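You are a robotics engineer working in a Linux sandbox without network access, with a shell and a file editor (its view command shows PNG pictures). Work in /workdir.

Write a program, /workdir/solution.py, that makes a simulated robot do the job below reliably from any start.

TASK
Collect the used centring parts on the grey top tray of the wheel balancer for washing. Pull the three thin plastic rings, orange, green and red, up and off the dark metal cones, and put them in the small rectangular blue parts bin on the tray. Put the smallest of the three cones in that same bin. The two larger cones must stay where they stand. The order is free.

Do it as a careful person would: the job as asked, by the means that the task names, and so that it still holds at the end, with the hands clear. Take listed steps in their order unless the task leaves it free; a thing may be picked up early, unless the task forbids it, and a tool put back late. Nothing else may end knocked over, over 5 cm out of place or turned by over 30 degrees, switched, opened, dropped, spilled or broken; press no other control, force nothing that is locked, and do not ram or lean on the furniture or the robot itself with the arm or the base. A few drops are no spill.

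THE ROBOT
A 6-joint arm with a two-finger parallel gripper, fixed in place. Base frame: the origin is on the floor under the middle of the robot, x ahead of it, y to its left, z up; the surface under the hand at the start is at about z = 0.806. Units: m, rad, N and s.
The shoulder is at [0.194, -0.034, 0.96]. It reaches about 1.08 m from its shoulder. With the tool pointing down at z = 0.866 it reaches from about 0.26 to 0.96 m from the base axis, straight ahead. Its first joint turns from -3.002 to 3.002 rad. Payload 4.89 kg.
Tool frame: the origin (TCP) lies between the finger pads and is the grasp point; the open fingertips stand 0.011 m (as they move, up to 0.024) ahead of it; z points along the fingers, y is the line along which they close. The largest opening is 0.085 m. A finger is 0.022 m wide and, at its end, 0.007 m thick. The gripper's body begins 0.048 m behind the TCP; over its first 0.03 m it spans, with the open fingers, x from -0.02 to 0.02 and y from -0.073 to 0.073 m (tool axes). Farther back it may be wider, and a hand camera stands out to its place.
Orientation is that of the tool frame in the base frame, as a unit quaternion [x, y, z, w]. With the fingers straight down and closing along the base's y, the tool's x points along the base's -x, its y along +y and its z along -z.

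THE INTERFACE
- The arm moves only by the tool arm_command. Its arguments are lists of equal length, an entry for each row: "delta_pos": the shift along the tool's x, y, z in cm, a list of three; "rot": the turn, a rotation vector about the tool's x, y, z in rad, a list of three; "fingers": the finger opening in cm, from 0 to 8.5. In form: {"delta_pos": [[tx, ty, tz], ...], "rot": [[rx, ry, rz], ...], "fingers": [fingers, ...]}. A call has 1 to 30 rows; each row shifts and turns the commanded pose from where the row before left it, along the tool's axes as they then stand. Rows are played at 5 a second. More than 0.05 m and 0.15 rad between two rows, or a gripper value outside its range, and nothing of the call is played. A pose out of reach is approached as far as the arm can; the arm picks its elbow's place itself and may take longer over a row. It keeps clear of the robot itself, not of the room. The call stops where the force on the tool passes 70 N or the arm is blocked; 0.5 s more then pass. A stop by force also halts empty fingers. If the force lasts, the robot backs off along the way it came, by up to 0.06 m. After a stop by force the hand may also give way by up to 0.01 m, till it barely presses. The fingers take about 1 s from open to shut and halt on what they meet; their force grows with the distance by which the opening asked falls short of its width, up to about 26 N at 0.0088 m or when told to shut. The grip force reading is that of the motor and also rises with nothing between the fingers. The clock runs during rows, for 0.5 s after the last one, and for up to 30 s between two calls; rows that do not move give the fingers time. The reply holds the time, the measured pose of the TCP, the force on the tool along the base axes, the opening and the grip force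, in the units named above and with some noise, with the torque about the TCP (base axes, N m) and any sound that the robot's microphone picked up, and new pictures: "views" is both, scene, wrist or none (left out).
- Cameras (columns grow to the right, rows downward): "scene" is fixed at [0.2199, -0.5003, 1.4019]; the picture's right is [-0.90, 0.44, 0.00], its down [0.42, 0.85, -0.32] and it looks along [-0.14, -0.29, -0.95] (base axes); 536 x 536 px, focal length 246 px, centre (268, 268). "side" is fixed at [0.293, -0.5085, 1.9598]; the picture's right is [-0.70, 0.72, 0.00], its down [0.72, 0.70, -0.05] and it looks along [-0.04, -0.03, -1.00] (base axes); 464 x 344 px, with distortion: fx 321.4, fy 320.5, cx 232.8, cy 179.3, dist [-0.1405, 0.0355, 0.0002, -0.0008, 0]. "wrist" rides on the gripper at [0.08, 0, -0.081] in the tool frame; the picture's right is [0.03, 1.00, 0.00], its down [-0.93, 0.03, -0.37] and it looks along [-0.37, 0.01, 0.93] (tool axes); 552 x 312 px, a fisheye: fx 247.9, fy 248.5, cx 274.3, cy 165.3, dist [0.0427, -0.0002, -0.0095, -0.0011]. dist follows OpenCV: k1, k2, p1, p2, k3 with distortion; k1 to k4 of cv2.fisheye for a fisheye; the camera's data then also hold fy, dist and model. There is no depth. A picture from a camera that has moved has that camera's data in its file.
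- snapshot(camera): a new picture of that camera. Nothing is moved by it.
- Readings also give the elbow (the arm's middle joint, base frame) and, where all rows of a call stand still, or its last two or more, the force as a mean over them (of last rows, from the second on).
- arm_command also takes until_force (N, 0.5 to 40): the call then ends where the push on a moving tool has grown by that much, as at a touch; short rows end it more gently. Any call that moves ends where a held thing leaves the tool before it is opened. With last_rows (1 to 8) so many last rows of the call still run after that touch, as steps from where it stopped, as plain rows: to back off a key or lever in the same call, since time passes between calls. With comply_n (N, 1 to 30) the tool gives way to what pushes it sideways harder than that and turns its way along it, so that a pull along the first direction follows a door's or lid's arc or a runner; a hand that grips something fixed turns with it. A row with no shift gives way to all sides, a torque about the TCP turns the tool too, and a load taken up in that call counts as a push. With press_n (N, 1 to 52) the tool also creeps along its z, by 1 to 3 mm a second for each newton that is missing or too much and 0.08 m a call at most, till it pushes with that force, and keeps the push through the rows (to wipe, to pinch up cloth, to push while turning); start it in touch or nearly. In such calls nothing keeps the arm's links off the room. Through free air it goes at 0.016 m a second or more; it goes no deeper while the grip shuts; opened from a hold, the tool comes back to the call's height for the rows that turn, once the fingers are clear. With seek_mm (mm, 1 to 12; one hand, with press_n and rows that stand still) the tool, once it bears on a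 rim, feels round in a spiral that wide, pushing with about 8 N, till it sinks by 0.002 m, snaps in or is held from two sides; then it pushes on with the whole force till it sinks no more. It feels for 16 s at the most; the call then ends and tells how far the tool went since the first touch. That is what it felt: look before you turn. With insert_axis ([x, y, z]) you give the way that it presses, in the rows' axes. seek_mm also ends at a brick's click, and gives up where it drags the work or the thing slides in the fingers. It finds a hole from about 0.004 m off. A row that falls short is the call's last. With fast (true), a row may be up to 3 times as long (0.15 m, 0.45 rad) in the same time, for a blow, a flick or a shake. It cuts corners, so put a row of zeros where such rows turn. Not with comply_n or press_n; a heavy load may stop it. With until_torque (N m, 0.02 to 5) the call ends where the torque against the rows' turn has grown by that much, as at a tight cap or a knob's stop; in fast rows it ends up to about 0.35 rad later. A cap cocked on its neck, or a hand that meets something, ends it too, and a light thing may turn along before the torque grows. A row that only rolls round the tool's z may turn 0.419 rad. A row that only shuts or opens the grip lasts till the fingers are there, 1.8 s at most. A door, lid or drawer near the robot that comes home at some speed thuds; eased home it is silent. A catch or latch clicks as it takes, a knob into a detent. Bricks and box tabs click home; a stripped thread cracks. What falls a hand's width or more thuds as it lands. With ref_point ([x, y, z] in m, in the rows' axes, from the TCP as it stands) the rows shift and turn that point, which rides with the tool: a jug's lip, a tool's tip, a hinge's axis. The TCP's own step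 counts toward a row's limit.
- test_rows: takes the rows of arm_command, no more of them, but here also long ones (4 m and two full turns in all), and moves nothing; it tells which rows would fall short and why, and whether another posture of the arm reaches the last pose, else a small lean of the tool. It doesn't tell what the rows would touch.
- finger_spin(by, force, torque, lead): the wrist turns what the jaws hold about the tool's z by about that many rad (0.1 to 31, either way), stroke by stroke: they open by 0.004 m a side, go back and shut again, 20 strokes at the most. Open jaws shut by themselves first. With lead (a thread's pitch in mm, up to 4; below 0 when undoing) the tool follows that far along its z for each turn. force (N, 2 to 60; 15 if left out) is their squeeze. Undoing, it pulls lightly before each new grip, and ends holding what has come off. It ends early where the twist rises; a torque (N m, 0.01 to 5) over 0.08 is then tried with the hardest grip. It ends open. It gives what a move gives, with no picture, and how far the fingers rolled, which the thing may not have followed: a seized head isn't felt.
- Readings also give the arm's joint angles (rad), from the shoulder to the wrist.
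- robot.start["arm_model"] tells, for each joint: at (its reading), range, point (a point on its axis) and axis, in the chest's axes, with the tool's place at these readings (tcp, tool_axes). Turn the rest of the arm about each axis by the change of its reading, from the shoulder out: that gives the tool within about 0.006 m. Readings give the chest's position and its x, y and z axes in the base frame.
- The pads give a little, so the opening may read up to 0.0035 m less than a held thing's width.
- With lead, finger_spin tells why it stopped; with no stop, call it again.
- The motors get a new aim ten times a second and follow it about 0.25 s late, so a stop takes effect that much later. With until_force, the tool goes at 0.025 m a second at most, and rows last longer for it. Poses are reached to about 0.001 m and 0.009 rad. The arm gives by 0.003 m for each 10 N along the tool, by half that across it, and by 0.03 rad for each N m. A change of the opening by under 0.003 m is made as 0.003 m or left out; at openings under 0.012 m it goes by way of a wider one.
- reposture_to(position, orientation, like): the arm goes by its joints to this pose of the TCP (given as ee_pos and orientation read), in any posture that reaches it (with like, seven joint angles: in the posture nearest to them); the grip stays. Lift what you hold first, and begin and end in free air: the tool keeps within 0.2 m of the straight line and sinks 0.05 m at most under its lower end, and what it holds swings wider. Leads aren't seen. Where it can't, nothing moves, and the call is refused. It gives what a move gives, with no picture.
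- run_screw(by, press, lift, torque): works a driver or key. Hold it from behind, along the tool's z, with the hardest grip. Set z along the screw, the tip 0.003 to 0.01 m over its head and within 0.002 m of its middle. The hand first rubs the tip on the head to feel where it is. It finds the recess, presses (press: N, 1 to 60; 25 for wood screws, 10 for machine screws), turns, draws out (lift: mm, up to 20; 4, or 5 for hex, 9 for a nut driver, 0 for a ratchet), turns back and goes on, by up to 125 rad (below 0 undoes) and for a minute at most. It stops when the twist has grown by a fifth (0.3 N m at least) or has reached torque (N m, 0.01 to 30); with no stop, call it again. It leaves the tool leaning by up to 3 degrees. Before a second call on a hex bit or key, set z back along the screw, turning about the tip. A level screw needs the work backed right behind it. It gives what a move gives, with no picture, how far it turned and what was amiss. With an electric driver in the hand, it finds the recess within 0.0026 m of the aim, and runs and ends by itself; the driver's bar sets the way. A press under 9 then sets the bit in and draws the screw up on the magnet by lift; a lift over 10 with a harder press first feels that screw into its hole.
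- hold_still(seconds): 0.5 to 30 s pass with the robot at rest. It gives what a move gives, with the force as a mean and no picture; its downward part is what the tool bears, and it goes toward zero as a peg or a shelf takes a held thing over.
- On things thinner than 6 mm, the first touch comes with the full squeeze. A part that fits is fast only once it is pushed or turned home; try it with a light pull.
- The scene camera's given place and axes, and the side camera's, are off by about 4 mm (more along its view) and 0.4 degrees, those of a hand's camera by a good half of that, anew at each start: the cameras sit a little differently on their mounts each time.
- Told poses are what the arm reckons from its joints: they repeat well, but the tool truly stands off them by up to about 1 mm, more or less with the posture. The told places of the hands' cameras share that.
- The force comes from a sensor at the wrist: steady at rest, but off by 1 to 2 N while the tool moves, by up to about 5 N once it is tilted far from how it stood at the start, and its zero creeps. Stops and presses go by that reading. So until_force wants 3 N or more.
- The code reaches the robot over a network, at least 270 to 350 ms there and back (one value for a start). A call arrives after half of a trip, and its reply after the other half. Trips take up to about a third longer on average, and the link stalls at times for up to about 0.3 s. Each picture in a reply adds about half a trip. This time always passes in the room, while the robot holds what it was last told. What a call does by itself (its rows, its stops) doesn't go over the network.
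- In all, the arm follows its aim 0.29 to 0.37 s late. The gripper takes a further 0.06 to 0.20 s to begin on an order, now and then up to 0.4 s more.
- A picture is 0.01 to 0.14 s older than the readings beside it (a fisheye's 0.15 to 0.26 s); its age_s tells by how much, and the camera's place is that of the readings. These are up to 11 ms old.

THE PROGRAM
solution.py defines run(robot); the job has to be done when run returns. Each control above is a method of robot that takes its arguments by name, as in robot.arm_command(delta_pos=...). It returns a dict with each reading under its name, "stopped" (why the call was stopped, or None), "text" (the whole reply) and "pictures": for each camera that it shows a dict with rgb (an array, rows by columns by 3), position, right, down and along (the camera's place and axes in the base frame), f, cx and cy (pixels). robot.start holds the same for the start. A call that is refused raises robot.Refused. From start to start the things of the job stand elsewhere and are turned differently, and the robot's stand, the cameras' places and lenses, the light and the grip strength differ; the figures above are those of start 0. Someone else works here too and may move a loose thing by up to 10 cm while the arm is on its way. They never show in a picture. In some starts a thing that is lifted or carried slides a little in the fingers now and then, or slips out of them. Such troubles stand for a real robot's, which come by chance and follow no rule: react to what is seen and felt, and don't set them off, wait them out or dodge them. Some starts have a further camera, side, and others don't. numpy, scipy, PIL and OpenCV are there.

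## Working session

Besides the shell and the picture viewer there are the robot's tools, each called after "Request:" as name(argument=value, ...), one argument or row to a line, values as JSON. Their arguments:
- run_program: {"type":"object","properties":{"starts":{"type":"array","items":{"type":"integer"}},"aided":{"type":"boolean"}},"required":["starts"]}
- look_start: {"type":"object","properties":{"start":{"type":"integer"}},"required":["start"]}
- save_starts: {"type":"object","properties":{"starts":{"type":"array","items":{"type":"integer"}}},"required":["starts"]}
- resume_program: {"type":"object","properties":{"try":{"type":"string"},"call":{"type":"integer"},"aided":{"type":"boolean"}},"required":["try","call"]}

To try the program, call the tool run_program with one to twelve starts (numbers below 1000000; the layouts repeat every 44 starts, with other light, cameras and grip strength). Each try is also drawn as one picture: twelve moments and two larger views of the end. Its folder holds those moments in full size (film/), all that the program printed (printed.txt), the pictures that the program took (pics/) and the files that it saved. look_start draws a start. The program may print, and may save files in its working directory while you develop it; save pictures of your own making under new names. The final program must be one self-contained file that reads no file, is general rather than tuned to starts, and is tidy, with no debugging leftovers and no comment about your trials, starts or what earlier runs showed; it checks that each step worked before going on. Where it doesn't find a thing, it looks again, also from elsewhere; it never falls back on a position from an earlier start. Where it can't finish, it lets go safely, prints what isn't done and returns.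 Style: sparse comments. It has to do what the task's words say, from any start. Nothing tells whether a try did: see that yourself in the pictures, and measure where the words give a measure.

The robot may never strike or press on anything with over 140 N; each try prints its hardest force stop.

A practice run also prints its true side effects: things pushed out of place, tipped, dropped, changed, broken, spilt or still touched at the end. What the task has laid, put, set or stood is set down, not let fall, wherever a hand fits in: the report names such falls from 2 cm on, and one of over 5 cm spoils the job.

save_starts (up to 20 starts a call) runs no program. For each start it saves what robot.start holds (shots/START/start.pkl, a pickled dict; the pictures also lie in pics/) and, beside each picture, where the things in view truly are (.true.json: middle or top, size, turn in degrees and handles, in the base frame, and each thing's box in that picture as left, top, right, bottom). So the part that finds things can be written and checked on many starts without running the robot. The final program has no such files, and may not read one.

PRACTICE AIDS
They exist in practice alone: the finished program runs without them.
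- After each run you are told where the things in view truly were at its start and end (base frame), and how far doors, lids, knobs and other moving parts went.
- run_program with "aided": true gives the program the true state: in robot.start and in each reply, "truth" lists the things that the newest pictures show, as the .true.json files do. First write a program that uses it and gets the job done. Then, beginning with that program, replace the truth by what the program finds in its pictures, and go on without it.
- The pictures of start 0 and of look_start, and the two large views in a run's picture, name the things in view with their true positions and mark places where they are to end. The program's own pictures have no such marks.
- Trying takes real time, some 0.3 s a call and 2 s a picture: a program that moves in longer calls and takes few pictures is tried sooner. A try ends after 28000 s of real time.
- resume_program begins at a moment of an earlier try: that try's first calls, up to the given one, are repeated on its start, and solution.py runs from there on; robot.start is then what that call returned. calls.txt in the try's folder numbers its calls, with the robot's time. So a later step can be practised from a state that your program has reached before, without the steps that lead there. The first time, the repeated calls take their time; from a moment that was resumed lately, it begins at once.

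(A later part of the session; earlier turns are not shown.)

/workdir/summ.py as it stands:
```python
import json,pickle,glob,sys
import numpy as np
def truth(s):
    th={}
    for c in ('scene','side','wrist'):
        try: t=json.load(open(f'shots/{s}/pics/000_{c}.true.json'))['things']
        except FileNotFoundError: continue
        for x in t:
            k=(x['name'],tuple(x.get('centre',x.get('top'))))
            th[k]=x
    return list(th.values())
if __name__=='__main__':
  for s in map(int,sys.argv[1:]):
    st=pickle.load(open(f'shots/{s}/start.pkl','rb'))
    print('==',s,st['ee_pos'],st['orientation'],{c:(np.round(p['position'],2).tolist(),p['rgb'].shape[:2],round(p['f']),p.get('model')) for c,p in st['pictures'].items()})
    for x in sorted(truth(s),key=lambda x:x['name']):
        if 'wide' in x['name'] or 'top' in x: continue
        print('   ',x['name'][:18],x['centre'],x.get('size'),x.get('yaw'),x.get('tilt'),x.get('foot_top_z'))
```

```bash
cd /workdir; cat > summ2.py <<'E'
from summ import *
for s in map(int,sys.argv[1:]):
    st=pickle.load(open(f'shots/{s}/start.pkl','rb'))
    T=[x for x in truth(s) if 'top' not in x]
    rings=sorted([x for x in T if x['name']=='hub ring'],key=lambda x:x['size'][0])
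    cones=sorted([x for x in T if 'cone' in x['name']],key=lambda x:x['size'][0])
    b=[x for x in T if 'bin' in x['name']]
    sh=[x for x in T if 'shaft' in x['name']]
    o=f"{s:3d} {'S' if 'side' in st['pictures'] else '-'} "
    for r,c in zip(rings,cones):
        o+=f"| t{r['tilt']:3d} h{(r['centre'][2]-c['foot_top_z'][0])*1e3:3.0f} d{np.linalg.norm(np.subtract(r['centre'],c['centre'])[:2])*1e3:3.0f} R{np.linalg.norm(r['centre'][:2]):.2f} D{r['size'][0]*1e3:.0f}"
    o+=f" | cone R{np.linalg.norm(cones[0]['centre'][:2]):.2f} {cones[0]['size'][0]} bin R{np.linalg.norm(b[0]['centre'][:2]):.2f} {b[0]['size'][0]}  n{len(rings)}{len(cones)}"
    if sh: o+=f" ax{np.degrees(np.arctan2(sh[0]['axis'][1],sh[0]['axis'][0])):.0f}"
    o+=' '+str({x['name'] for x in T if not any(k in x['name'] for k in ('ring','bin','wide'))} or '')
    print(o)
E
python3 summ2.py $(seq 0 59)
```

```text
  0 S | t180 h  5 d 81 R0.53 D52| t  0 h 47 d  6 R0.70 D63| t  0 h 47 d 13 R0.92 D68 | cone R0.49 0.075 bin R0.96 0.098  n33 ax-174 
  1 S | t 56 h 24 d 43 R0.90 D54| t 60 h 29 d 41 R0.69 D65| t  0 h 49 d 11 R0.43 D71 | cone R0.94 0.078 bin R0.96 0.103  n33 
  2 S | t180 h  6 d 83 R0.58 D59| t 56 h 32 d 35 R0.89 D70| t 50 h 33 d 42 R0.88 D76 | cone R0.66 0.076 bin R0.94 0.099  n33 
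  3 S | t180 h  5 d 78 R0.60 D55| t 90 h 30 d 58 R0.71 D65| t  0 h 48 d  9 R0.89 D71 | cone R0.54 0.077 bin R0.93 0.101  n33 ax174 
  4 S | t180 h  6 d 84 R0.48 D57| t180 h  6 d 91 R0.74 D69| t  0 h 48 d 14 R0.86 D74 | cone R0.42 0.076 bin R0.84 0.1  n33 ax178 
  5 S | t  0 h  5 d 65 R0.62 D53| t  0 h 49 d 13 R0.86 D63| t  0 h 49 d  8 R0.81 D68 | cone R0.69 0.077 bin R0.93 0.101  n33 
  6 S | t180 h  5 d100 R1.07 D55| t180 h  5 d112 R0.77 D66| t  0 h 47 d 14 R0.46 D71 | cone R0.97 0.074 bin R0.92 0.097  n33 
  7 S | t  0 h  5 d 76 R0.57 D56| t  0 h 49 d  9 R0.62 D68| t  0 h 49 d  4 R0.92 D73 | cone R0.58 0.078 bin R0.85 0.103  n33 ax175 
  8 S | t  0 h 49 d 12 R0.60 D55| t 49 h 24 d 55 R0.64 D66| t  0 h 49 d  9 R0.87 D71 | cone R0.59 0.078 bin R0.88 0.102  n33 
  9 S | t 70 h 22 d 37 R0.61 D54| t 53 h 33 d 35 R0.83 D65| t  0 h 48 d  4 R1.00 D70 | cone R0.64 0.078 bin R0.96 0.102  n33 
 10 S | t180 h  5 d 82 R0.46 D53| t 61 h 25 d 44 R0.71 D64| t  0 h 49 d  3 R0.91 D69 | cone R0.54 0.078 bin R0.73 0.103  n33 
 11 S | t 90 h 25 d 57 R0.43 D55| t  0 h 49 d  5 R0.74 D66| t  0 h 49 d 12 R0.85 D71 | cone R0.48 0.077 bin R0.96 0.101  n33 
 12 S | t124 h 26 d 59 R0.46 D57| t180 h  5 d132 R0.56 D68| t  0 h 48 d 17 R0.98 D74 | cone R0.44 0.076 bin R0.92 0.1  n33 
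 13 S | t180 h  5 d 71 R0.34 D56| t  0 h  5 d 88 R0.68 D67| t  0 h 47 d 15 R0.81 D72 | cone R0.36 0.076 bin R0.56 0.099  n33 
 14 S | t180 h  5 d 97 R0.40 D52| t  0 h  5 d 89 R0.85 D62| t  0 h 48 d 17 R0.91 D67 | cone R0.48 0.076 bin R0.85 0.099  n33 
 15 S | t 90 h 20 d 48 R0.64 D51| t  0 h 49 d  6 R0.56 D61| t  0 h 49 d  7 R0.85 D66 | cone R0.69 0.08 bin R0.87 0.104  n33 
 16 S | t  0 h  5 d 62 R0.39 D52| t  0 h 49 d  7 R0.71 D62| t  0 h 49 d 14 R0.86 D68 | cone R0.42 0.079 bin R0.88 0.104  n33 
 17 S | t  0 h 49 d  9 R0.40 D54| t  0 h 49 d 11 R0.80 D65| t  0 h 49 d  9 R0.82 D70 | cone R0.40 0.078 bin R0.82 0.102  n33 
 18 S | t  0 h 49 d 11 R0.46 D54| t  0 h 49 d 13 R0.86 D65| t  0 h 49 d 11 R0.76 D70 | cone R0.47 0.079 bin R0.68 0.103  n33 
 19 S | t180 h  4 d 78 R0.61 D51| t180 h  4 d 83 R0.87 D61| t  0 h 47 d  7 R0.88 D66 | cone R0.58 0.076 bin R0.84 0.1  n33 ax-176 
 20 S | t 90 h 25 d 53 R0.46 D53| t 59 h 28 d 41 R0.62 D64| t  0 h 48 d  4 R0.91 D69 | cone R0.43 0.076 bin R1.03 0.1  n33 
 21 S | t180 h  5 d 79 R0.67 D54| t  0 h 49 d 10 R0.58 D65| t  0 h 49 d 10 R0.96 D70 | cone R0.59 0.078 bin R0.93 0.102  n33 
 22 S | t  0 h 46 d  6 R0.74 D51| t 61 h 28 d 38 R0.63 D61| t  0 h 46 d  9 R0.94 D66 | cone R0.75 0.074 bin R0.97 0.097  n33 
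 23 S | t180 h  5 d 95 R0.57 D54| t  0 h  5 d 90 R0.86 D65| t  0 h 48 d  6 R0.76 D71 | cone R0.67 0.077 bin R0.77 0.101  n33 
 24 S | t180 h  5 d 73 R0.61 D57| t  0 h  5 d 90 R0.61 D69| t 12 h 12 d 83 R0.68 D74 | cone R0.54 0.076 bin R0.87 0.099  n33 
 25 S | t180 h  5 d112 R0.66 D52| t  0 h  5 d 97 R0.70 D63| t  0 h  5 d 89 R0.82 D68 | cone R0.57 0.077 bin R0.82 0.101  n33 
 26 S | t180 h  5 d 89 R0.50 D57| t 58 h 26 d 43 R0.63 D68| t  0 h 49 d 17 R0.90 D74 | cone R0.52 0.078 bin R0.65 0.103  n33 
 27 S | t  0 h  5 d 78 R0.86 D57| t 40 h 24 d 57 R0.79 D69| t 43 h 24 d 58 R0.79 D75 | cone R0.86 0.074 bin R0.98 0.097  n33 
 28 S | t180 h  5 d 95 R0.52 D52| t  0 h 47 d  5 R0.91 D62| t  0 h 47 d  1 R0.87 D67 | cone R0.61 0.075 bin R0.83 0.098  n33 
 29 S | t180 h  5 d 81 R0.67 D57| t180 h  5 d 94 R0.76 D68| t  0 h 49 d 12 R0.81 D74 | cone R0.61 0.078 bin R0.81 0.102  n33 
 30 S | t  0 h 46 d  8 R0.62 D51| t 56 h 23 d 47 R0.66 D61| t  0 h 46 d  8 R0.92 D66 | cone R0.62 0.074 bin R0.91 0.098  n33 
 31 S | t112 h 24 d 74 R0.34 D52| t 54 h 26 d 45 R0.50 D63| t  0 h 47 d 11 R0.80 D68 | cone R0.41 0.076 bin R0.69 0.099  n33 
 32 S | t180 h  5 d 65 R0.36 D51| t  0 h 47 d  3 R0.81 D61| t  0 h 47 d 12 R0.78 D66 | cone R0.37 0.074 bin R0.81 0.098  n33 
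 33 S | t  0 h 47 d  8 R0.42 D52| t  0 h 47 d  7 R0.69 D62| t  0 h 47 d  9 R0.80 D67 | cone R0.42 0.075 bin R0.68 0.098  n33 
 34 S | t180 h  5 d100 R0.43 D57| t  0 h 49 d  9 R0.70 D69| t 46 h 25 d 57 R0.81 D75 | cone R0.44 0.078 bin R0.94 0.102  n33 ax174 
 35 S | t180 h  5 d 77 R0.66 D56| t  0 h 49 d  8 R0.91 D67| t  0 h 49 d 17 R0.93 D73 | cone R0.60 0.077 bin R0.86 0.101  n33 
 36 S | t  0 h 50 d  8 R0.66 D56| t180 h  5 d103 R0.86 D67| t  0 h 50 d  4 R0.80 D73 | cone R0.66 0.08 bin R0.86 0.105  n33 
 37 S | t180 h  5 d 96 R0.70 D58| t 52 h 29 d 47 R0.72 D69| t  0 h 50 d 10 R0.86 D75 | cone R0.73 0.079 bin R0.95 0.104  n33 
 38 S | t 58 h 25 d 39 R0.79 D58| t 50 h 25 d 45 R0.68 D70| t 45 h 28 d 50 R1.08 D76 | cone R0.76 0.074 bin R0.92 0.097  n33 
 39 S | t180 h  5 d 85 R0.58 D56| t  0 h  5 d102 R0.62 D68| t  0 h 49 d 15 R0.80 D73 | cone R0.57 0.078 bin R0.79 0.102  n33 
 40 S | t180 h  5 d 98 R0.72 D54| t 57 h 25 d 42 R0.85 D64| t  0 h 47 d 10 R0.93 D70 | cone R0.63 0.074 bin R0.95 0.098  n33 
 41 S | t 90 h 27 d 51 R0.62 D58| t 90 h 28 d 60 R0.74 D69| t  0 h 50 d 17 R0.94 D75 | cone R0.60 0.079 bin R0.95 0.103  n33 
 42 S | t  0 h 48 d  6 R0.85 D50| t  0 h 48 d 17 R0.73 D60| t  0 h 48 d 10 R0.85 D66 | cone R0.85 0.077 bin R1.03 0.101  n33 
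 43 S | t  0 h 48 d 10 R0.59 D52| t  0 h 48 d  7 R0.82 D62| t  0 h 48 d  9 R0.88 D67 | cone R0.58 0.078 bin R0.92 0.102  n33 
 44 S | t180 h  5 d 79 R0.52 D52| t  0 h 47 d  6 R0.70 D63| t  0 h 47 d 13 R0.92 D68 | cone R0.49 0.075 bin R0.96 0.098  n33 
 45 S | t  0 h  5 d 74 R0.88 D54| t  0 h  5 d102 R0.68 D65| t  0 h 49 d 11 R0.43 D71 | cone R0.94 0.078 bin R0.96 0.103  n33 
 46 S | t180 h  6 d 77 R0.58 D59| t 52 h 31 d 39 R0.88 D70| t 49 h 32 d 43 R0.88 D76 | cone R0.66 0.076 bin R0.94 0.099  n33 
 47 S | t180 h  5 d 81 R0.61 D55| t 56 h 28 d 42 R0.71 D65| t  0 h 48 d  9 R0.89 D71 | cone R0.54 0.077 bin R0.93 0.101  n33 ax174 
 48 S | t180 h  6 d 69 R0.46 D57| t180 h  6 d 93 R0.73 D69| t  0 h 48 d 14 R0.86 D74 | cone R0.42 0.076 bin R0.84 0.1  n33 ax178 
 49 S | t180 h  5 d 63 R0.64 D53| t  0 h 49 d 13 R0.86 D63| t  0 h 49 d  8 R0.81 D68 | cone R0.69 0.077 bin R0.93 0.101  n33 
 50 S | t180 h  5 d 91 R1.05 D55| t180 h  5 d 95 R0.76 D66| t  0 h 47 d 14 R0.46 D71 | cone R0.97 0.074 bin R0.92 0.097  n33 
 51 S | t180 h  5 d 95 R0.57 D56| t  0 h 49 d  9 R0.62 D68| t  0 h 49 d  4 R0.92 D73 | cone R0.58 0.078 bin R0.85 0.103  n33 
 52 S | t  0 h 49 d 12 R0.60 D55| t180 h  5 d105 R0.66 D66| t  0 h 49 d  9 R0.87 D71 | cone R0.59 0.078 bin R0.88 0.102  n33 
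 53 S | t  0 h 48 d 10 R0.63 D54| t180 h  5 d 77 R0.84 D65| t  0 h 48 d  4 R1.00 D70 | cone R0.64 0.078 bin R0.96 0.102  n33 
 54 S | t180 h  5 d 83 R0.46 D53| t 62 h 25 d 42 R0.71 D64| t  0 h 49 d  3 R0.91 D69 | cone R0.54 0.078 bin R0.73 0.103  n33 
 55 S | t180 h  5 d 69 R0.44 D55| t  0 h 49 d  5 R0.74 D66| t  0 h 49 d 12 R0.85 D71 | cone R0.48 0.077 bin R0.96 0.101  n33 
 56 S | t133 h 28 d 59 R0.47 D57| t180 h  5 d124 R0.47 D68| t  0 h 48 d 17 R0.98 D74 | cone R0.44 0.076 bin R0.92 0.1  n33 
 57 S | t180 h  5 d 73 R0.33 D56| t  0 h  5 d 85 R0.66 D67| t  0 h 47 d 15 R0.81 D72 | cone R0.36 0.076 bin R0.56 0.099  n33 
 58 S | t180 h  5 d 83 R0.42 D52| t  0 h  5 d 80 R0.84 D62| t  0 h 48 d 17 R0.91 D67 | cone R0.48 0.076 bin R0.85 0.099  n33 
 59 S | t180 h  4 d 67 R0.62 D51| t  0 h 49 d  7 R0.56 D61| t  0 h 49 d  7 R0.85 D66 | cone R0.69 0.08 bin R0.87 0.104  n33 
```

```bash
cd /workdir; python3 -c "
from PIL import Image
W=Image.new('RGB',(4*464,4*344))
for i in range(16):
    im=Image.open(f'shots/{i}/pics/000_side.png'); W.paste(im,(464*(i%4),344*(i//4)))
W.save('pics/m_side.png')
W=Image.new('RGB',(3*552,4*312))
for i in range(12):
    im=Image.open(f'shots/{i}/pics/000_wrist.png'); W.paste(im,(552*(i%3),312*(i//3)))
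W.save('pics/m_wrist.png')
"
```

```text
(no output)
```

View /workdir/pics/m_side.png

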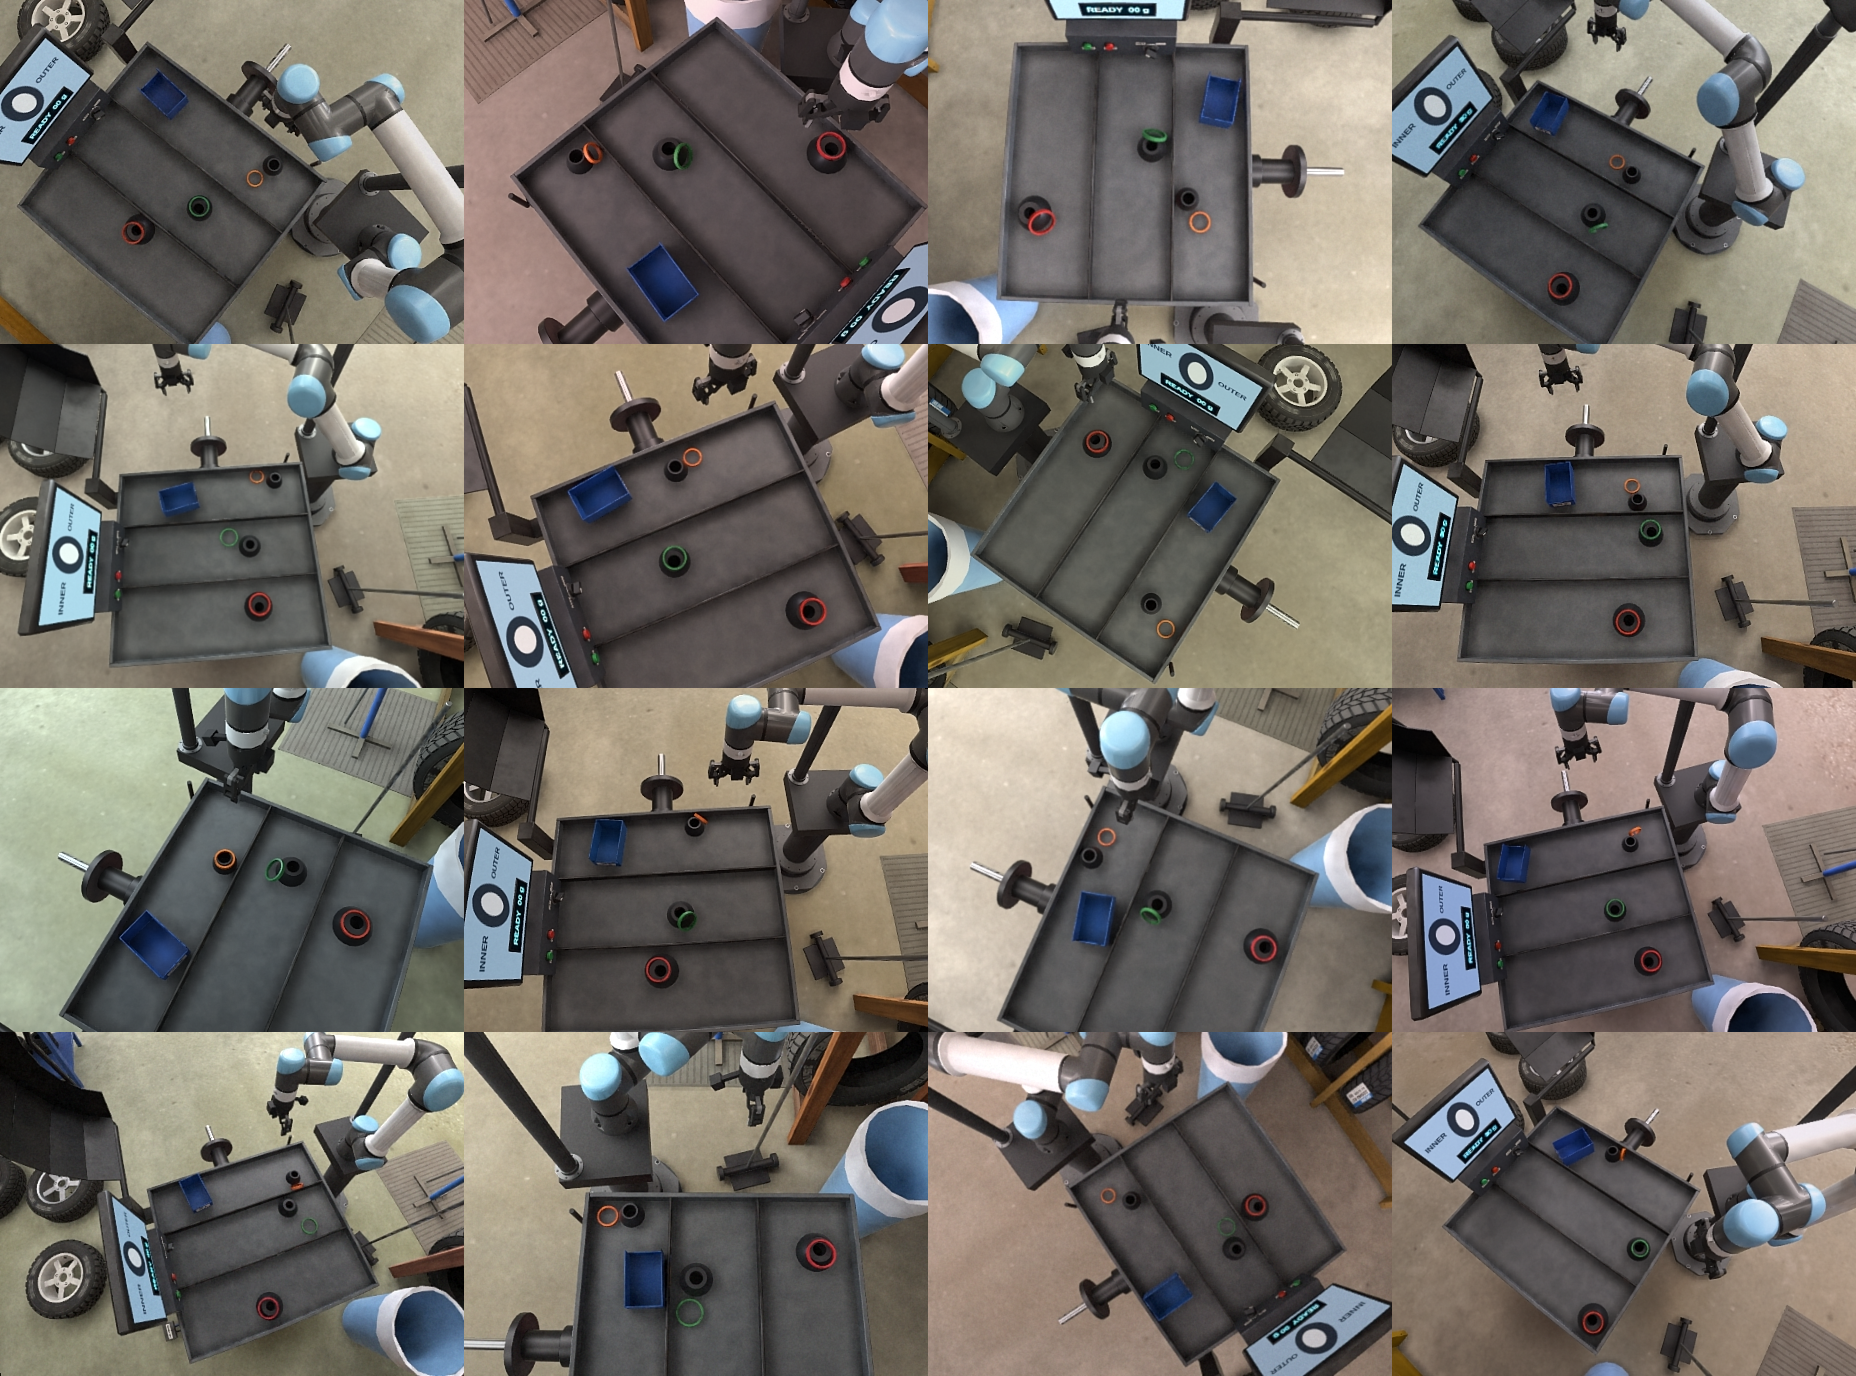

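View /workdir/pics/m_wrist.png

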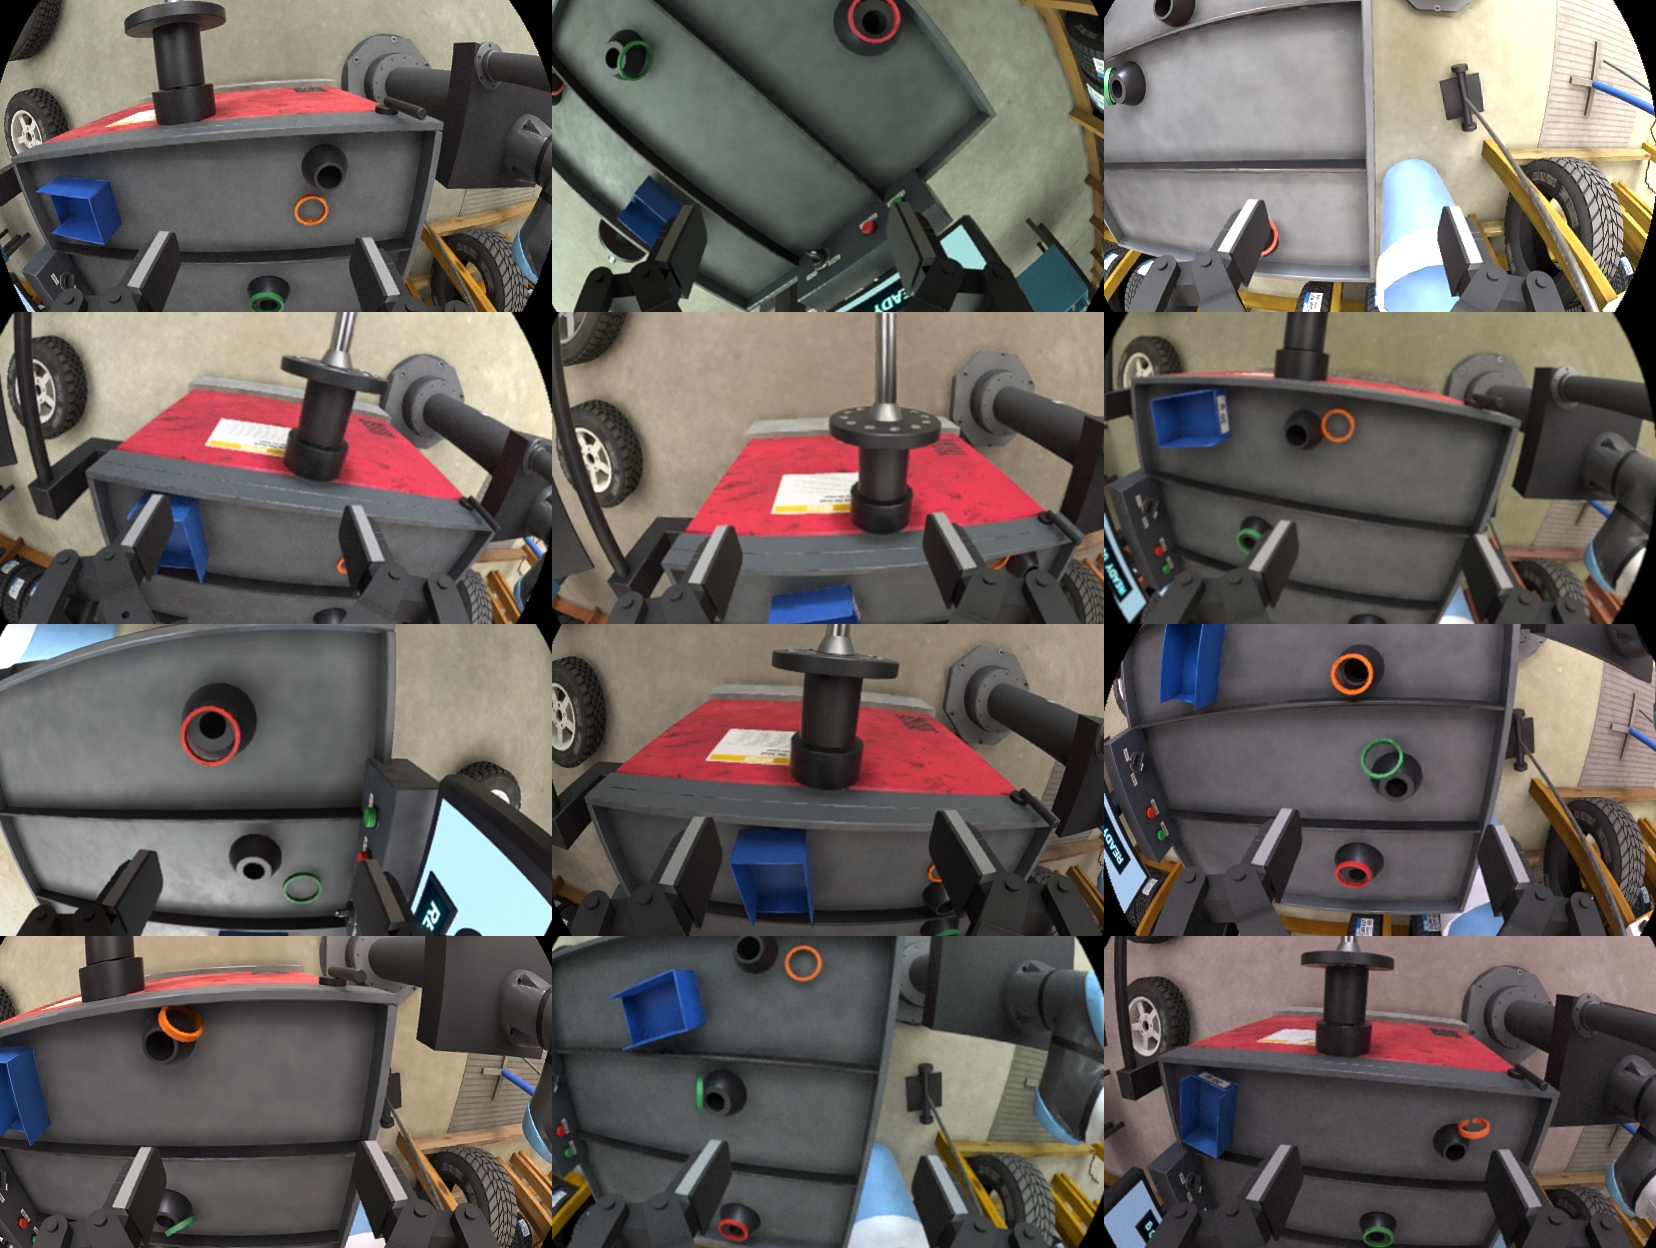

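```bash
cd /workdir; mkdir -p dev; cat > dev/kin.py <<'E'
import numpy as np
from scipy.spatial.transform import Rotation as Rot

UP = np.array([0.0, 0.0, 1.0])


def unit(v):
    v = np.asarray(v, float)
    return v / (np.linalg.norm(v, axis=-1, keepdims=True) + 1e-12)


def wrap(a):
    return (a + np.pi) % (2 * np.pi) - np.pi


class Kinematics:
    """Closed-form kinematics of the arm, elbow up, with lengths from the arm's own model."""

    def __init__(self, start):
        model = start["arm_model"]
        keep = [0, 1, 3, 4, 5, 6]
        pts = np.array(model["point"])[keep]
        side = np.array(model["axis"][1])
        planar = lambda d: np.linalg.norm(d - side * (d @ side))
        self.base = pts[0] + start["chest position"]
        self.limits = np.array(model["range"])[keep]
        self.upper = planar(pts[2] - pts[1])
        self.fore = planar(pts[3] - pts[2])
        self.offset = (pts[4] - pts[0]) @ side
        tool_z = np.array(model["tool_axes"][2])
        self.hand = (np.array(model["tcp"]) - pts[4]) @ tool_z
        self.wrist = np.linalg.norm(np.array(model["tcp"]) - self.hand * tool_z - pts[4])

    def chain(self, q):
        """Elbow, the three wrist points, the TCP and the tool's axes."""
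        u = np.array([np.cos(q[0]), np.sin(q[0]), 0.0])
        v = np.array([-u[1], u[0], 0.0])
        elbow = self.base + self.upper * (np.sin(q[1]) * u + np.cos(q[1]) * UP)
        w1 = elbow + self.fore * (np.sin(q[1] + q[2]) * u + np.cos(q[1] + q[2]) * UP)
        pitch = q[1] + q[2] - q[3]
        a = np.cos(pitch) * u - np.sin(pitch) * UP
        b = np.cross(a, v)
        z = -np.cos(q[4]) * v * -1 - np.sin(q[4]) * b
        c = np.cross(z, -a)
        x = -np.cos(q[5]) * a + np.sin(q[5]) * c
        w2 = w1 + self.offset * v
        w3 = w2 + self.wrist * a
        return np.array([elbow, w1, w2, w3, w3 + self.hand * z]), np.column_stack([x, np.cross(z, x), z])

    def solve(self, p, R, roll=None):
        """Joint angles for a pose, or None where it is out of reach."""
        z = R[:, 2]
        w = p - self.hand * z - self.base
        rho = np.hypot(w[0], w[1])
        if rho < self.offset + 0.03:
            return None
        q0 = np.arctan2(w[1], w[0]) - np.arcsin(self.offset / rho)
        u = np.array([np.cos(q0), np.sin(q0), 0.0])
        v = np.array([-u[1], u[0], 0.0])
        pitch = np.arctan2(-(z @ u), -z[2])
        a = np.cos(pitch) * u - np.sin(pitch) * UP
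        q4 = np.arccos(np.clip(z @ v, -1, 1))
        q5 = np.arctan2(R[:, 0] @ np.cross(z, -a), -(R[:, 0] @ a))
        d = w - self.wrist * a
        r, h = d @ u, d[2]
        cos = (r * r + h * h - self.upper ** 2 - self.fore ** 2) / (2 * self.upper * self.fore)
        if abs(cos) > 1:
            return None
        q2 = np.arccos(cos)
        q1 = np.arctan2(r, h) - np.arctan2(self.fore * np.sin(q2), self.upper + self.fore * cos)
        return np.array([q0, q1, q2, q1 + q2 - pitch, q4, q5])
E
cat > t_kin.py <<'E'
import sys; sys.path.insert(0,'dev')
from kin import *
import pickle
from summ import truth
np.set_printoptions(precision=4,suppress=True,linewidth=200)
for s in (0,1,6,13):
    st=pickle.load(open(f'shots/{s}/start.pkl','rb'))
    K=Kinematics(st); m=st['arm_model']
    def fk(q7):
        R=np.array(m['tool_axes']).T; p=np.array(m['tcp'])
        for i in reversed(range(7)):
            if i==2: continue
            r=Rot.from_rotvec(np.array(m['axis'][i])*(q7[i]-m['at'][i])).as_matrix()
            p=r@(p-m['point'][i])+m['point'][i]; R=r@R
        return p+st['chest position'],R
    q=np.array(m['at'])[[0,1,3,4,5,6]]+np.random.randn(6)*0.3
    p,R=fk(np.insert(q,2,0)); P,R2=K.chain(q)
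    print(K.base,K.upper,K.fore,K.offset,K.wrist,K.hand, p-P[-1], np.abs(R-R2).max(), K.solve(p,R)-q, m['at'])
for s in range(44):
    T=[x for x in truth(s) if 'top' not in x]
    b=[x for x in T if 'bin' in x['name']][0]
    d=np.array(b['centre'][:2])-[0.06,0]
    print(s,round(np.linalg.norm(d),3),int((b['yaw']-np.degrees(np.arctan2(d[1],d[0]))+180)%360-180),end=' | ')
E
python3 t_kin.py
```

```text
[ 0.0601 -0.0001  0.96  ] 0.42496951972143576 0.3919759426357558 0.13396895 0.0999648225044071 0.24206374 [ 0.     -0.0001  0.    ] 9.132924275462306e-05 [ 0.0001  0.0002 -0.0004 -0.0002  0.      0.0002] [-1.82003, 0.14347, 0.0, 1.55456, 1.69768, 1.57097, -1.82003]
[0.06   0.0002 0.96  ] 0.42500202486574323 0.3919530190917253 0.13396686 0.10000985643039584 0.24199349 [0.     0.0001 0.    ] 0.0001334135835716066 [ 0.0001 -0.      0.      0.0001 -0.0001 -0.    ] [-0.70948, 0.00314, 0.0, 1.39609, 1.39906, 1.5708, -0.70948]
[0.06 0.   0.96] 0.42499564113588306 0.39199517203943757 0.13401816 0.10005541994558223 0.24206545999999995 [ 0.     -0.0001 -0.    ] 6.699995499699282e-05 [-0.0003 -0.0001  0.0001 -0.     -0.0001 -0.0003] [0.13666, -0.18937, 0.0, 1.80729, 1.61862, 1.57115, 0.13491]
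[0.06   0.     0.9599] 0.42499737442709173 0.3920031871058865 0.13401346000000003 0.09996570389025466 0.24204146 [-0.     -0.0001  0.    ] 4.965503155462958e-05 [-0.0001  0.0001 -0.0002 -0.0002  0.     -0.0001] [-0.81036, -0.22044, 0.0, 1.85441, 1.63433, 1.57603, -0.80791]
0 0.948 80 | 1 0.914 -13 | 2 0.932 74 | 3 0.927 -179 | 4 0.826 -90 | 5 0.927 -84 | 6 0.866 -14 | 7 0.84 175 | 8 0.861 156 | 9 0.952 164 | 10 0.72 96 | 11 0.955 -24 | 12 0.855 -171 | 13 0.545 -100 | 14 0.786 178 | 15 0.818 142 | 16 0.839 -16 | 17 0.812 -70 | 18 0.674 55 | 19 0.821 -51 | 20 1.029 -95 | 21 0.921 85 | 22 0.947 76 | 23 0.76 5 | 24 0.866 64 | 25 0.766 144 | 26 0.631 65 | 27 0.974 -8 | 28 0.829 -136 | 29 0.801 -150 | 30 0.903 93 | 31 0.671 -113 | 32 0.791 -14 | 33 0.673 120 | 34 0.934 -95 | 35 0.852 83 | 36 0.843 -171 | 37 0.948 144 | 38 0.9 59 | 39 0.783 -66 | 40 0.941 -141 | 41 0.934 153 | 42 1.028 -47 | 43 0.91 -132 | 
```

```bash
cd /workdir; cat > dev/mot0.py <<'E'

def frame(z, x):
    z = unit(z)
    x = unit(np.asarray(x, float) - z * (np.asarray(x, float) @ z))
    return np.column_stack([x, np.cross(z, x), z])


class Arm:
    def __init__(self, robot):
        self.robot = robot
        self.kin = Kinematics(robot.start)
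        self.take(robot.start)
        self.fingers = 0.085

    def take(self, r):
        self.r = r
        self.p = np.array(r["ee_pos"], float)
        self.R = Rot.from_quat(r["orientation"]).as_matrix()
        return r

    def move(self, p, R=None, fingers=None, step=0.045, turn=0.14, rest=0, **kw):
        R = self.R if R is None else R
        if fingers is not None:
            self.fingers = fingers
        p = np.asarray(p, float)
        rv = Rot.from_matrix(self.R.T @ R).as_rotvec()
        n = int(max(1, np.ceil(np.linalg.norm(p - self.p) / step), np.ceil(np.linalg.norm(rv) / turn)))
        rows = []
        Rk = self.R
        for k in range(n):
            rows.append((100 * Rk.T @ (p - self.p) / n, rv / n))
            Rk = Rk @ Rot.from_rotvec(rv / n).as_matrix()
        rows += [(np.zeros(3), np.zeros(3))] * rest
        views = kw.pop("views", "none")
        for i in range(0, len(rows), 30):
            part = rows[i:i + 30]
            r = self.take(self.robot.arm_command(delta_pos=[a.tolist() for a, b in part], rot=[b.tolist() for a, b in part],
                          fingers=[100 * self.fingers] * len(part), views=views if i + 30 >= len(rows) else "none", **kw))
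            if r["stopped"]:
                break
        print("move", np.round(p, 4), "err mm", np.round(1e3 * (self.p - p), 1), "rad", np.round(Rot.from_matrix(self.R @ R.T).as_rotvec(), 4),
              "F", r["contact_force"], "w", r["width"], r["grip_force"], r["stopped"], r["clock"])
        return r
E
cat > dev/ex1.py <<'E'

import pickle
def run(robot):
    a = Arm(robot)
    T = robot.start["truth"]
    print(T)
    log = []
    def look(target, dist, z, x, fingers=0.085):
        R = frame(z, x)
        cam = np.array([0.08, 0, -0.081]); along = unit([-0.25, 0, 0.97])
        p = np.array(target) - R @ (cam + dist * along)
        r = a.move(p, R, fingers=fingers, rest=2, views="wrist")
        log.append(r)
        return r
    cone = np.array([0.12, -0.478, 0.827]); ring = np.array([0.2, -0.491, 0.811])
    r = look((cone + ring) / 2, 0.25, [0, 0, -1], [0, 1, 0])
    print(r["text"]); print({k: v for k, v in r.items() if k not in ("pictures", "text")})
    look(cone, 0.17, [0, 0, -1], [0, 1, 0])
    look(ring, 0.17, [0, 0, -1], [0, 1, 0])
    look(cone, 0.25, [0, 0.5, -1], [0, -1, 0] if False else [-1, 0, 0])
    look(cone, 0.17, [0.6, 0.0, -1], [-1, 0, 0])
    look(ring, 0.25, [0, -0.6, -1], [0, 1, 0])
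    look(ring, 0.17, [0, -0.6, -1], [0, 1, 0])
    g = np.array([0.407, -0.564, 0.84])
    look(g, 0.3, [0, -0.6, -1], [0, 1, 0])
    look(g, 0.17, [0, -0.9, -1], [0, 1, 0])
    b = np.array([0.209, -0.936, 0.841])
    look(b, 0.33, [0, -0.5, -1], [0, 1, 0])
    look(b, 0.23, [0, -0.5, -1], [0, 1, 0])
    look(b, 0.23, [0.3, -0.4, -1], [-1, 0, 0])
    look(b, 0.23, [0.0, -0.3, -1], [-1, -1, 0], fingers=0.04)
    look(b, 0.23, [0.0, -0.3, -1], [-1, -1, 0], fingers=0.0)
    print(robot.test_rows(delta_pos=[[0, 0, 30]], rot=[[0, 0, 0]], fingers=[5]))
    print({k: v for k, v in robot.snapshot(camera="scene").items() if k != "pictures"})
    pickle.dump(log, open("log.pkl", "wb"))
E
cat dev/kin.py dev/mot0.py dev/ex1.py > solution.py
```

```text
(no output)
```

Request:
run_program(
  starts=[0],
  aided=true,
)

```text
start 0: the program ran to its end; ended at 34 s after 16 calls; force stops 0; side effects: none; picture: runs/004_start0/film.png
truly, at the start (base frame, m): hub ring middle [0.407, -0.564, 0.853], turned 13.0 degrees; blue weight bin top [0.209, -0.936, 0.809], turned 0.0 degrees; hub ring middle [0.63, -0.669, 0.853], turned -130.0 degrees; hub ring middle [0.2, -0.491, 0.811], turned 58.0 degrees; blue weight bin middle [0.209, -0.936, 0.841], turned 0.0 degrees; eighty millimetre centring cone middle [0.12, -0.478, 0.827], turned 4.0 degrees; one hundred millimetre centring cone middle [0.412, -0.561, 0.827], turned -94.0 degrees; one hundred twenty millimetre centring cone middle [0.619, -0.663, 0.827], turned 140.0 degrees; wide wheel balancer distance arm middle [0.018, -0.373, 0.809], slid to -0.0 (shut 0.0, open 0.18); wide wheel balancer shaft middle [-0.098, -0.747, 0.706], turned to -0.0 degrees (shut 0.0, open 360.0)
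truly, at the end (base frame, m): hub ring middle [0.407, -0.564, 0.853], turned 13.0 degrees; blue weight bin top [0.209, -0.936, 0.809], turned 0.0 degrees; hub ring middle [0.63, -0.669, 0.853], turned -130.0 degrees; hub ring middle [0.2, -0.491, 0.811], turned 58.0 degrees; blue weight bin middle [0.209, -0.936, 0.841], turned 0.0 degrees; eighty millimetre centring cone middle [0.12, -0.478, 0.827], turned 4.0 degrees; one hundred millimetre centring cone middle [0.412, -0.561, 0.827], turned -94.0 degrees; one hundred twenty millimetre centring cone middle [0.619, -0.663, 0.827], turned 140.0 degrees; wide wheel balancer clamp switch middle [0.423, -1.051, 0.866], turned to -0.0 degrees (shut 0.0, open 90.0); wide wheel balancer stop button middle [0.553, -1.045, 0.886], slid to -0.0 (shut 0.0, open 0.004); wide wheel balancer start button middle [0.623, -1.038, 0.886], slid to -0.0 (shut 0.0, open 0.004); wide wheel balancer shaft middle [-0.098, -0.747, 0.706], turned to -0.0 degrees (shut 0.0, open 360.0)
truly, parts that move: wide wheel balancer distance arm slides from 0 (shut) to 180 (open) mm: -0 at the start, -0 to -0 on the way, -0 at the end; wide wheel balancer shaft turns from 0 (shut) to 360 (open) degrees: -0 at the start, -0 to -0 on the way, -0 at the end; wide wheel balancer clamp switch turns from 0 (shut) to 90 (open) degrees: -0 at the start, -0 to -0 on the way, -0 at the end; wide wheel balancer stop button slides from 0 (shut) to 4 (open) mm: -0 at the start, -0 to -0 on the way, -0 at the end; wide wheel balancer start button slides from 0 (shut) to 4 (open) mm: -0 at the start, -0 to -0 on the way, -0 at the end
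.0, 'shut_open': [0.0, 0.004]}, {'name': 'wide wheel balancer start button', 'centre': [0.623, -1.038, 0.886], 'handles': [[0.622, -1.033, 0.886]], 'moves': 'slides', 'axis': [0.1, -1.0, 0.0], 'now': -0.0, 'shut_open': [0.0, 0.004]}, {'name': 'wide wheel balancer shaft', 'centre': [-0.098, -0.747, 0.706], 'moves': 'turns', 'axis': [-1.0, -0.1, 0.0], 'pivot': [-0.032, -0.74, 0.706], 'now': -0.0, 'shut_open': [0.0, 360.0]}], 'pictures': {}}
{'stopped': None, 'text': 'taken', 'taken': '', 'truth': [{'name': 'hub ring', 'centre': [0.407, -0.564, 0.853], 'size': [0.063, 0.066, 0.01], 'yaw': 13.0, 'tilt': 0, 'foot_top_z': [0.848, 0.858]}, {'name': 'blue weight bin', 'top': [0.209, -0.936, 0.809], 'size': [0.084, 0.131], 'yaw': 0.0}, {'name': 'hub ring', 'centre': [0.63, -0.669, 0.853], 'size': [0.068, 0.072, 0.01], 'yaw': -130.0, 'tilt': 0, 'foot_top_z': [0.848, 0.858]}, {'name': 'hub ring', 'centre': [0.2, -0.491, 0.811], 'size': [0.052, 0.055, 0.01], 'yaw': 58.0, 'tilt': 180, 'foot_top_z': [0.806, 0.816]}, {'name': 'blue weight bin', 'centre': [0.209, -0.936, 0.841], 'size': [0.098, 0.15, 0.07], 'yaw': 0.0, 'tilt': 0, 'foot_top_z': [0.806, 0.876]}, {'name': 'eighty millimetre centring cone', 'centre': [0.12, -0.478, 0.827], 'size': [0.075, 0.071, 0.042], 'yaw': 4.0, 'tilt': 0, 'foot_top_z': [0.806, 0.848]}, {'name': 'one hundred millimetre centring cone', 'centre': [0.412, -0.561, 0.827], 'size': [0.094, 0.089, 0.042], 'yaw': -94.0, 'tilt': 0, 'foot_top_z': [0.806, 0.848]}, {'name': 'one hundred twenty millimetre centring cone', 'centre': [0.619, -0.663, 0.827], 'size': [0.112, 0.107, 0.042], 'yaw': 140.0, 'tilt': 0, 'foot_top_z': [0.806, 0.848]}, {'name': 'wide wheel balancer clamp switch', 'centre': [0.423, -1.051, 0.866], 'handles': [[0.422, -1.043, 0.866]], 'moves': 'turns',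 'axis': [0.1, -1.0, 0.0], 'pivot': [0.425, -1.067, 0.866], 'now': -0.0, 'shut_open': [0.0, 90.0]}, {'name': 'wide wheel balancer stop button', 'centre': [0.553, -1.045, 0.886], 'handles': [[0.553, -1.04, 0.886]], 'moves': 'slides', 'axis': [0.1, -1.0, 0.0], 'now': -0.0, 'shut_open': [0.0, 0.004]}, {'name': 'wide wheel balancer start button', 'centre': [0.623, -1.038, 0.886], 'handles': [[0.622, -1.033, 0.886]], 'moves': 'slides', 'axis': [0.1, -1.0, 0.0], 'now': -0.0, 'shut_open': [0.0, 0.004]}, {'name': 'wide wheel balancer shaft', 'centre': [-0.098, -0.747, 0.706], 'moves': 'turns', 'axis': [-1.0, -0.1, 0.0], 'pivot': [-0.032, -0.74, 0.706], 'now': -0.0, 'shut_open': [0.0, 360.0]}]}
```

```bash
cd /workdir; ls runs/004_start0 runs/004_start0/pics; cut -c1-260 runs/004_start0/printed.txt; cut -c1-200 runs/004_start0/calls.txt | head -5; cat > mont.py <<'E'
import sys
from PIL import Image
def mont(files,out,cols=3,scale=1.0):
    ims=[Image.open(f).convert('RGB') if isinstance(f,str) else f for f in files]
    ims=[i.resize((int(i.width*scale),int(i.height*scale)),Image.LANCZOS) for i in ims]
    w=max(i.width for i in ims);h=max(i.height for i in ims)
    W=Image.new('RGB',(w*cols,h*((len(ims)+cols-1)//cols)))
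    for k,i in enumerate(ims): W.paste(i,(w*(k%cols),h*(k//cols)))
    W.save(out)
if __name__=='__main__': mont(sys.argv[4:],sys.argv[1],int(sys.argv[2]),float(sys.argv[3]))
E
python3 mont.py pics/a.png 3 1.1 $(ls runs/004_start0/pics/*wrist.png | tail -14)
```

```text
runs/004_start0:
calls.txt
film
film.png
log.pkl
pics
printed.txt
solution.py

runs/004_start0/pics:
000_scene.json
000_scene.png
000_side.json
000_side.png
000_wrist.json
000_wrist.png
001_wrist.json
001_wrist.png
002_wrist.json
002_wrist.png
004_wrist.json
004_wrist.png
005_wrist.json
005_wrist.png
007_wrist.json
007_wrist.png
008_wrist.json
008_wrist.png
009_wrist.json
009_wrist.png
011_wrist.json
011_wrist.png
012_wrist.json
012_wrist.png
013_wrist.json
013_wrist.png
015_wrist.json
015_wrist.png
016_wrist.json
016_wrist.png
018_wrist.json
018_wrist.png
019_wrist.json
019_wrist.png
021_scene.json
021_scene.png
[{'name': 'hub ring', 'centre': [0.407, -0.564, 0.853], 'size': [0.063, 0.066, 0.01], 'yaw': 13.0, 'tilt': 0, 'foot_top_z': [0.848, 0.858]}, {'name': 'blue weight bin', 'top': [0.209, -0.936, 0.809], 'size': [0.084, 0.131], 'yaw': 0.0}, {'name': 'hub ring', 'c
move [ 0.16   -0.5021  0.9801] err mm [-0.1  0.3 -0.6] rad [0.0028 0.     0.0014] F [0.0, 0.3, 0.2] w 0.0852 0.0 None 3.6
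clock: 3.6
ee_pos: [0.1599, -0.5018, 0.9795]
orientation: [0.707, 0.708, 0.001, -0.001]
contact_force: [0.0, 0.3, 0.2]
mean force: [0.13, 0.22, -0.15]
wrist_torque: [-0.04, 0.0, 0.0]
width: 0.0852
grip_force: 0.0
joint angles: [-1.639, 0.087, 0.0, 1.908, 1.993, 1.571, -0.07]
elbow: [0.0639, -0.0379, 1.3831]
joints allow a turn about the tool's z of: [2.967, -2.967]
chest position: [0.0001, -0.0001, 0.96]
chest axes: [[1.0, 0.0, 0.0], [0.0, 1.0, 0.0], [0.0, 0.0, 1.0]]
{'stopped': None, 'clock': 3.6, 'ee_pos': [0.1599, -0.5018, 0.9795], 'orientation': [0.707, 0.708, 0.001, -0.001], 'contact_force': [0.0, 0.3, 0.2], 'mean force': [0.13, 0.22, -0.15], 'wrist_torque': [-0.04, 0.0, 0.0], 'width': 0.0852, 'grip_force': 0.0, 'join
move [ 0.12   -0.5156  0.9106] err mm [ 0.2 -0.1  0.2] rad [0.0028 0.     0.0014] F [0.3, -0.1, 0.0] w 0.0852 0.1 None 5.5
move [ 0.2    -0.5286  0.8946] err mm [ 0.4 -0.2  0.4] rad [-0.0057  0.0028  0.0014] F [-0.4, 1.0, 0.4] w 0.0852 0.0 None 7.3
move [ 0.1376 -0.55    0.9711] err mm [-0.5 -0.3 -0.8] rad [ 0.0045 -0.0015 -0.0024] F [-0.6, 0.9, -1.9] w 0.0852 0.0 None 11.3
move [ 0.1092 -0.478   0.918 ] err mm [ 0.8 -1.7  0.7] rad [0.0039 0.0102 0.0011] F [2.2, 2.1, 0.3] w 0.0852 0.0 None 13.9
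move [ 0.2    -0.4232  0.9582] err mm [-86.7 -54.1 -37.4] rad [0.0151 0.0038 1.5147] F [2.7, 1.9, 1.1] w 0.0852 0.0 None 15.2
move [ 0.2    -0.4802  0.902 ] err mm [-75.5   2.8  16.2] rad [ 0.0067 -0.0044  1.3189] F [2.6, 1.2, 0.6] w 0.0852 0.0 None 16.7
move [ 0.407  -0.4606  1.0223] err mm [-282.6  -16.8 -104.1] rad [ 0.0067 -0.0044  1.3189] F [2.7, 1.7, 0.6] w 0.0852 0.0 None 18.0
move [ 0.407  -0.536   0.9273] err mm [-282.5   58.6   -9.1] rad [0.1704 0.1225 1.3151] F [2.2, 1.8, 0.5] w 0.0852 0.0 None 19.3
move [ 0.209  -0.8272  1.0533] err mm [0.4 0.1 0.2] rad [-0.0016  0.0062  0.0015] F [1.2, -0.6, 2.6] w 0.0852 0.1 None 22.9
move [ 0.209  -0.8928  0.9779] err mm [-0.4 -0.2 -0.4] rad [0.0015 0.0003 0.0014] F [2.2, -0.5, 2.4] w 0.0852 0.2 None 24.9
move [ 0.1927 -0.883   0.9734] err mm [ 0.4 -0.2 -0.1] rad [-0.0027 -0.0027 -0.0032] F [2.6, 0.7, 2.3] w 0.0852 0.0 None 28.9
move [ 0.2253 -0.8803  0.9723] err mm [-0.4 -0.1  0. ] rad [ 0.0035  0.0008 -0.0022] F [0.3, -0.4, 1.3] w 0.0408 0.1 None 31.5
move [ 0.2253 -0.8803  0.9723] err mm [-0.5 -0.1  0.1] rad [ 0.0014  0.0001 -0.0014] F [0.6, -0.3, 1.2] w 0.0 16.9 None 33.2
{'stopped': None, 'text': 'every row is in reach', 'every row is in reach': '', 'truth': [{'name': 'hub ring', 'centre': [0.407, -0.564, 0.853], 'size': [0.063, 0.066, 0.01], 'yaw': 13.0, 'tilt': 0, 'foot_top_z': [0.848, 0.858]}, {'name': 'blue weight bin', 't
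{'stopped': None, 'text': 'taken', 'taken': '', 'truth': [{'name': 'hub ring', 'centre': [0.407, -0.564, 0.853], 'size': [0.063, 0.066, 0.01], 'yaw': 13.0, 'tilt': 0, 'foot_top_z': [0.848, 0.858]}, {'name': 'blue weight bin', 'top': [0.209, -0.936, 0.809], 'si
1 3.6 s arm_command
2 5.5 s arm_command
3 7.3 s arm_command
4 11.3 s arm_command
5 13.9 s arm_command
```

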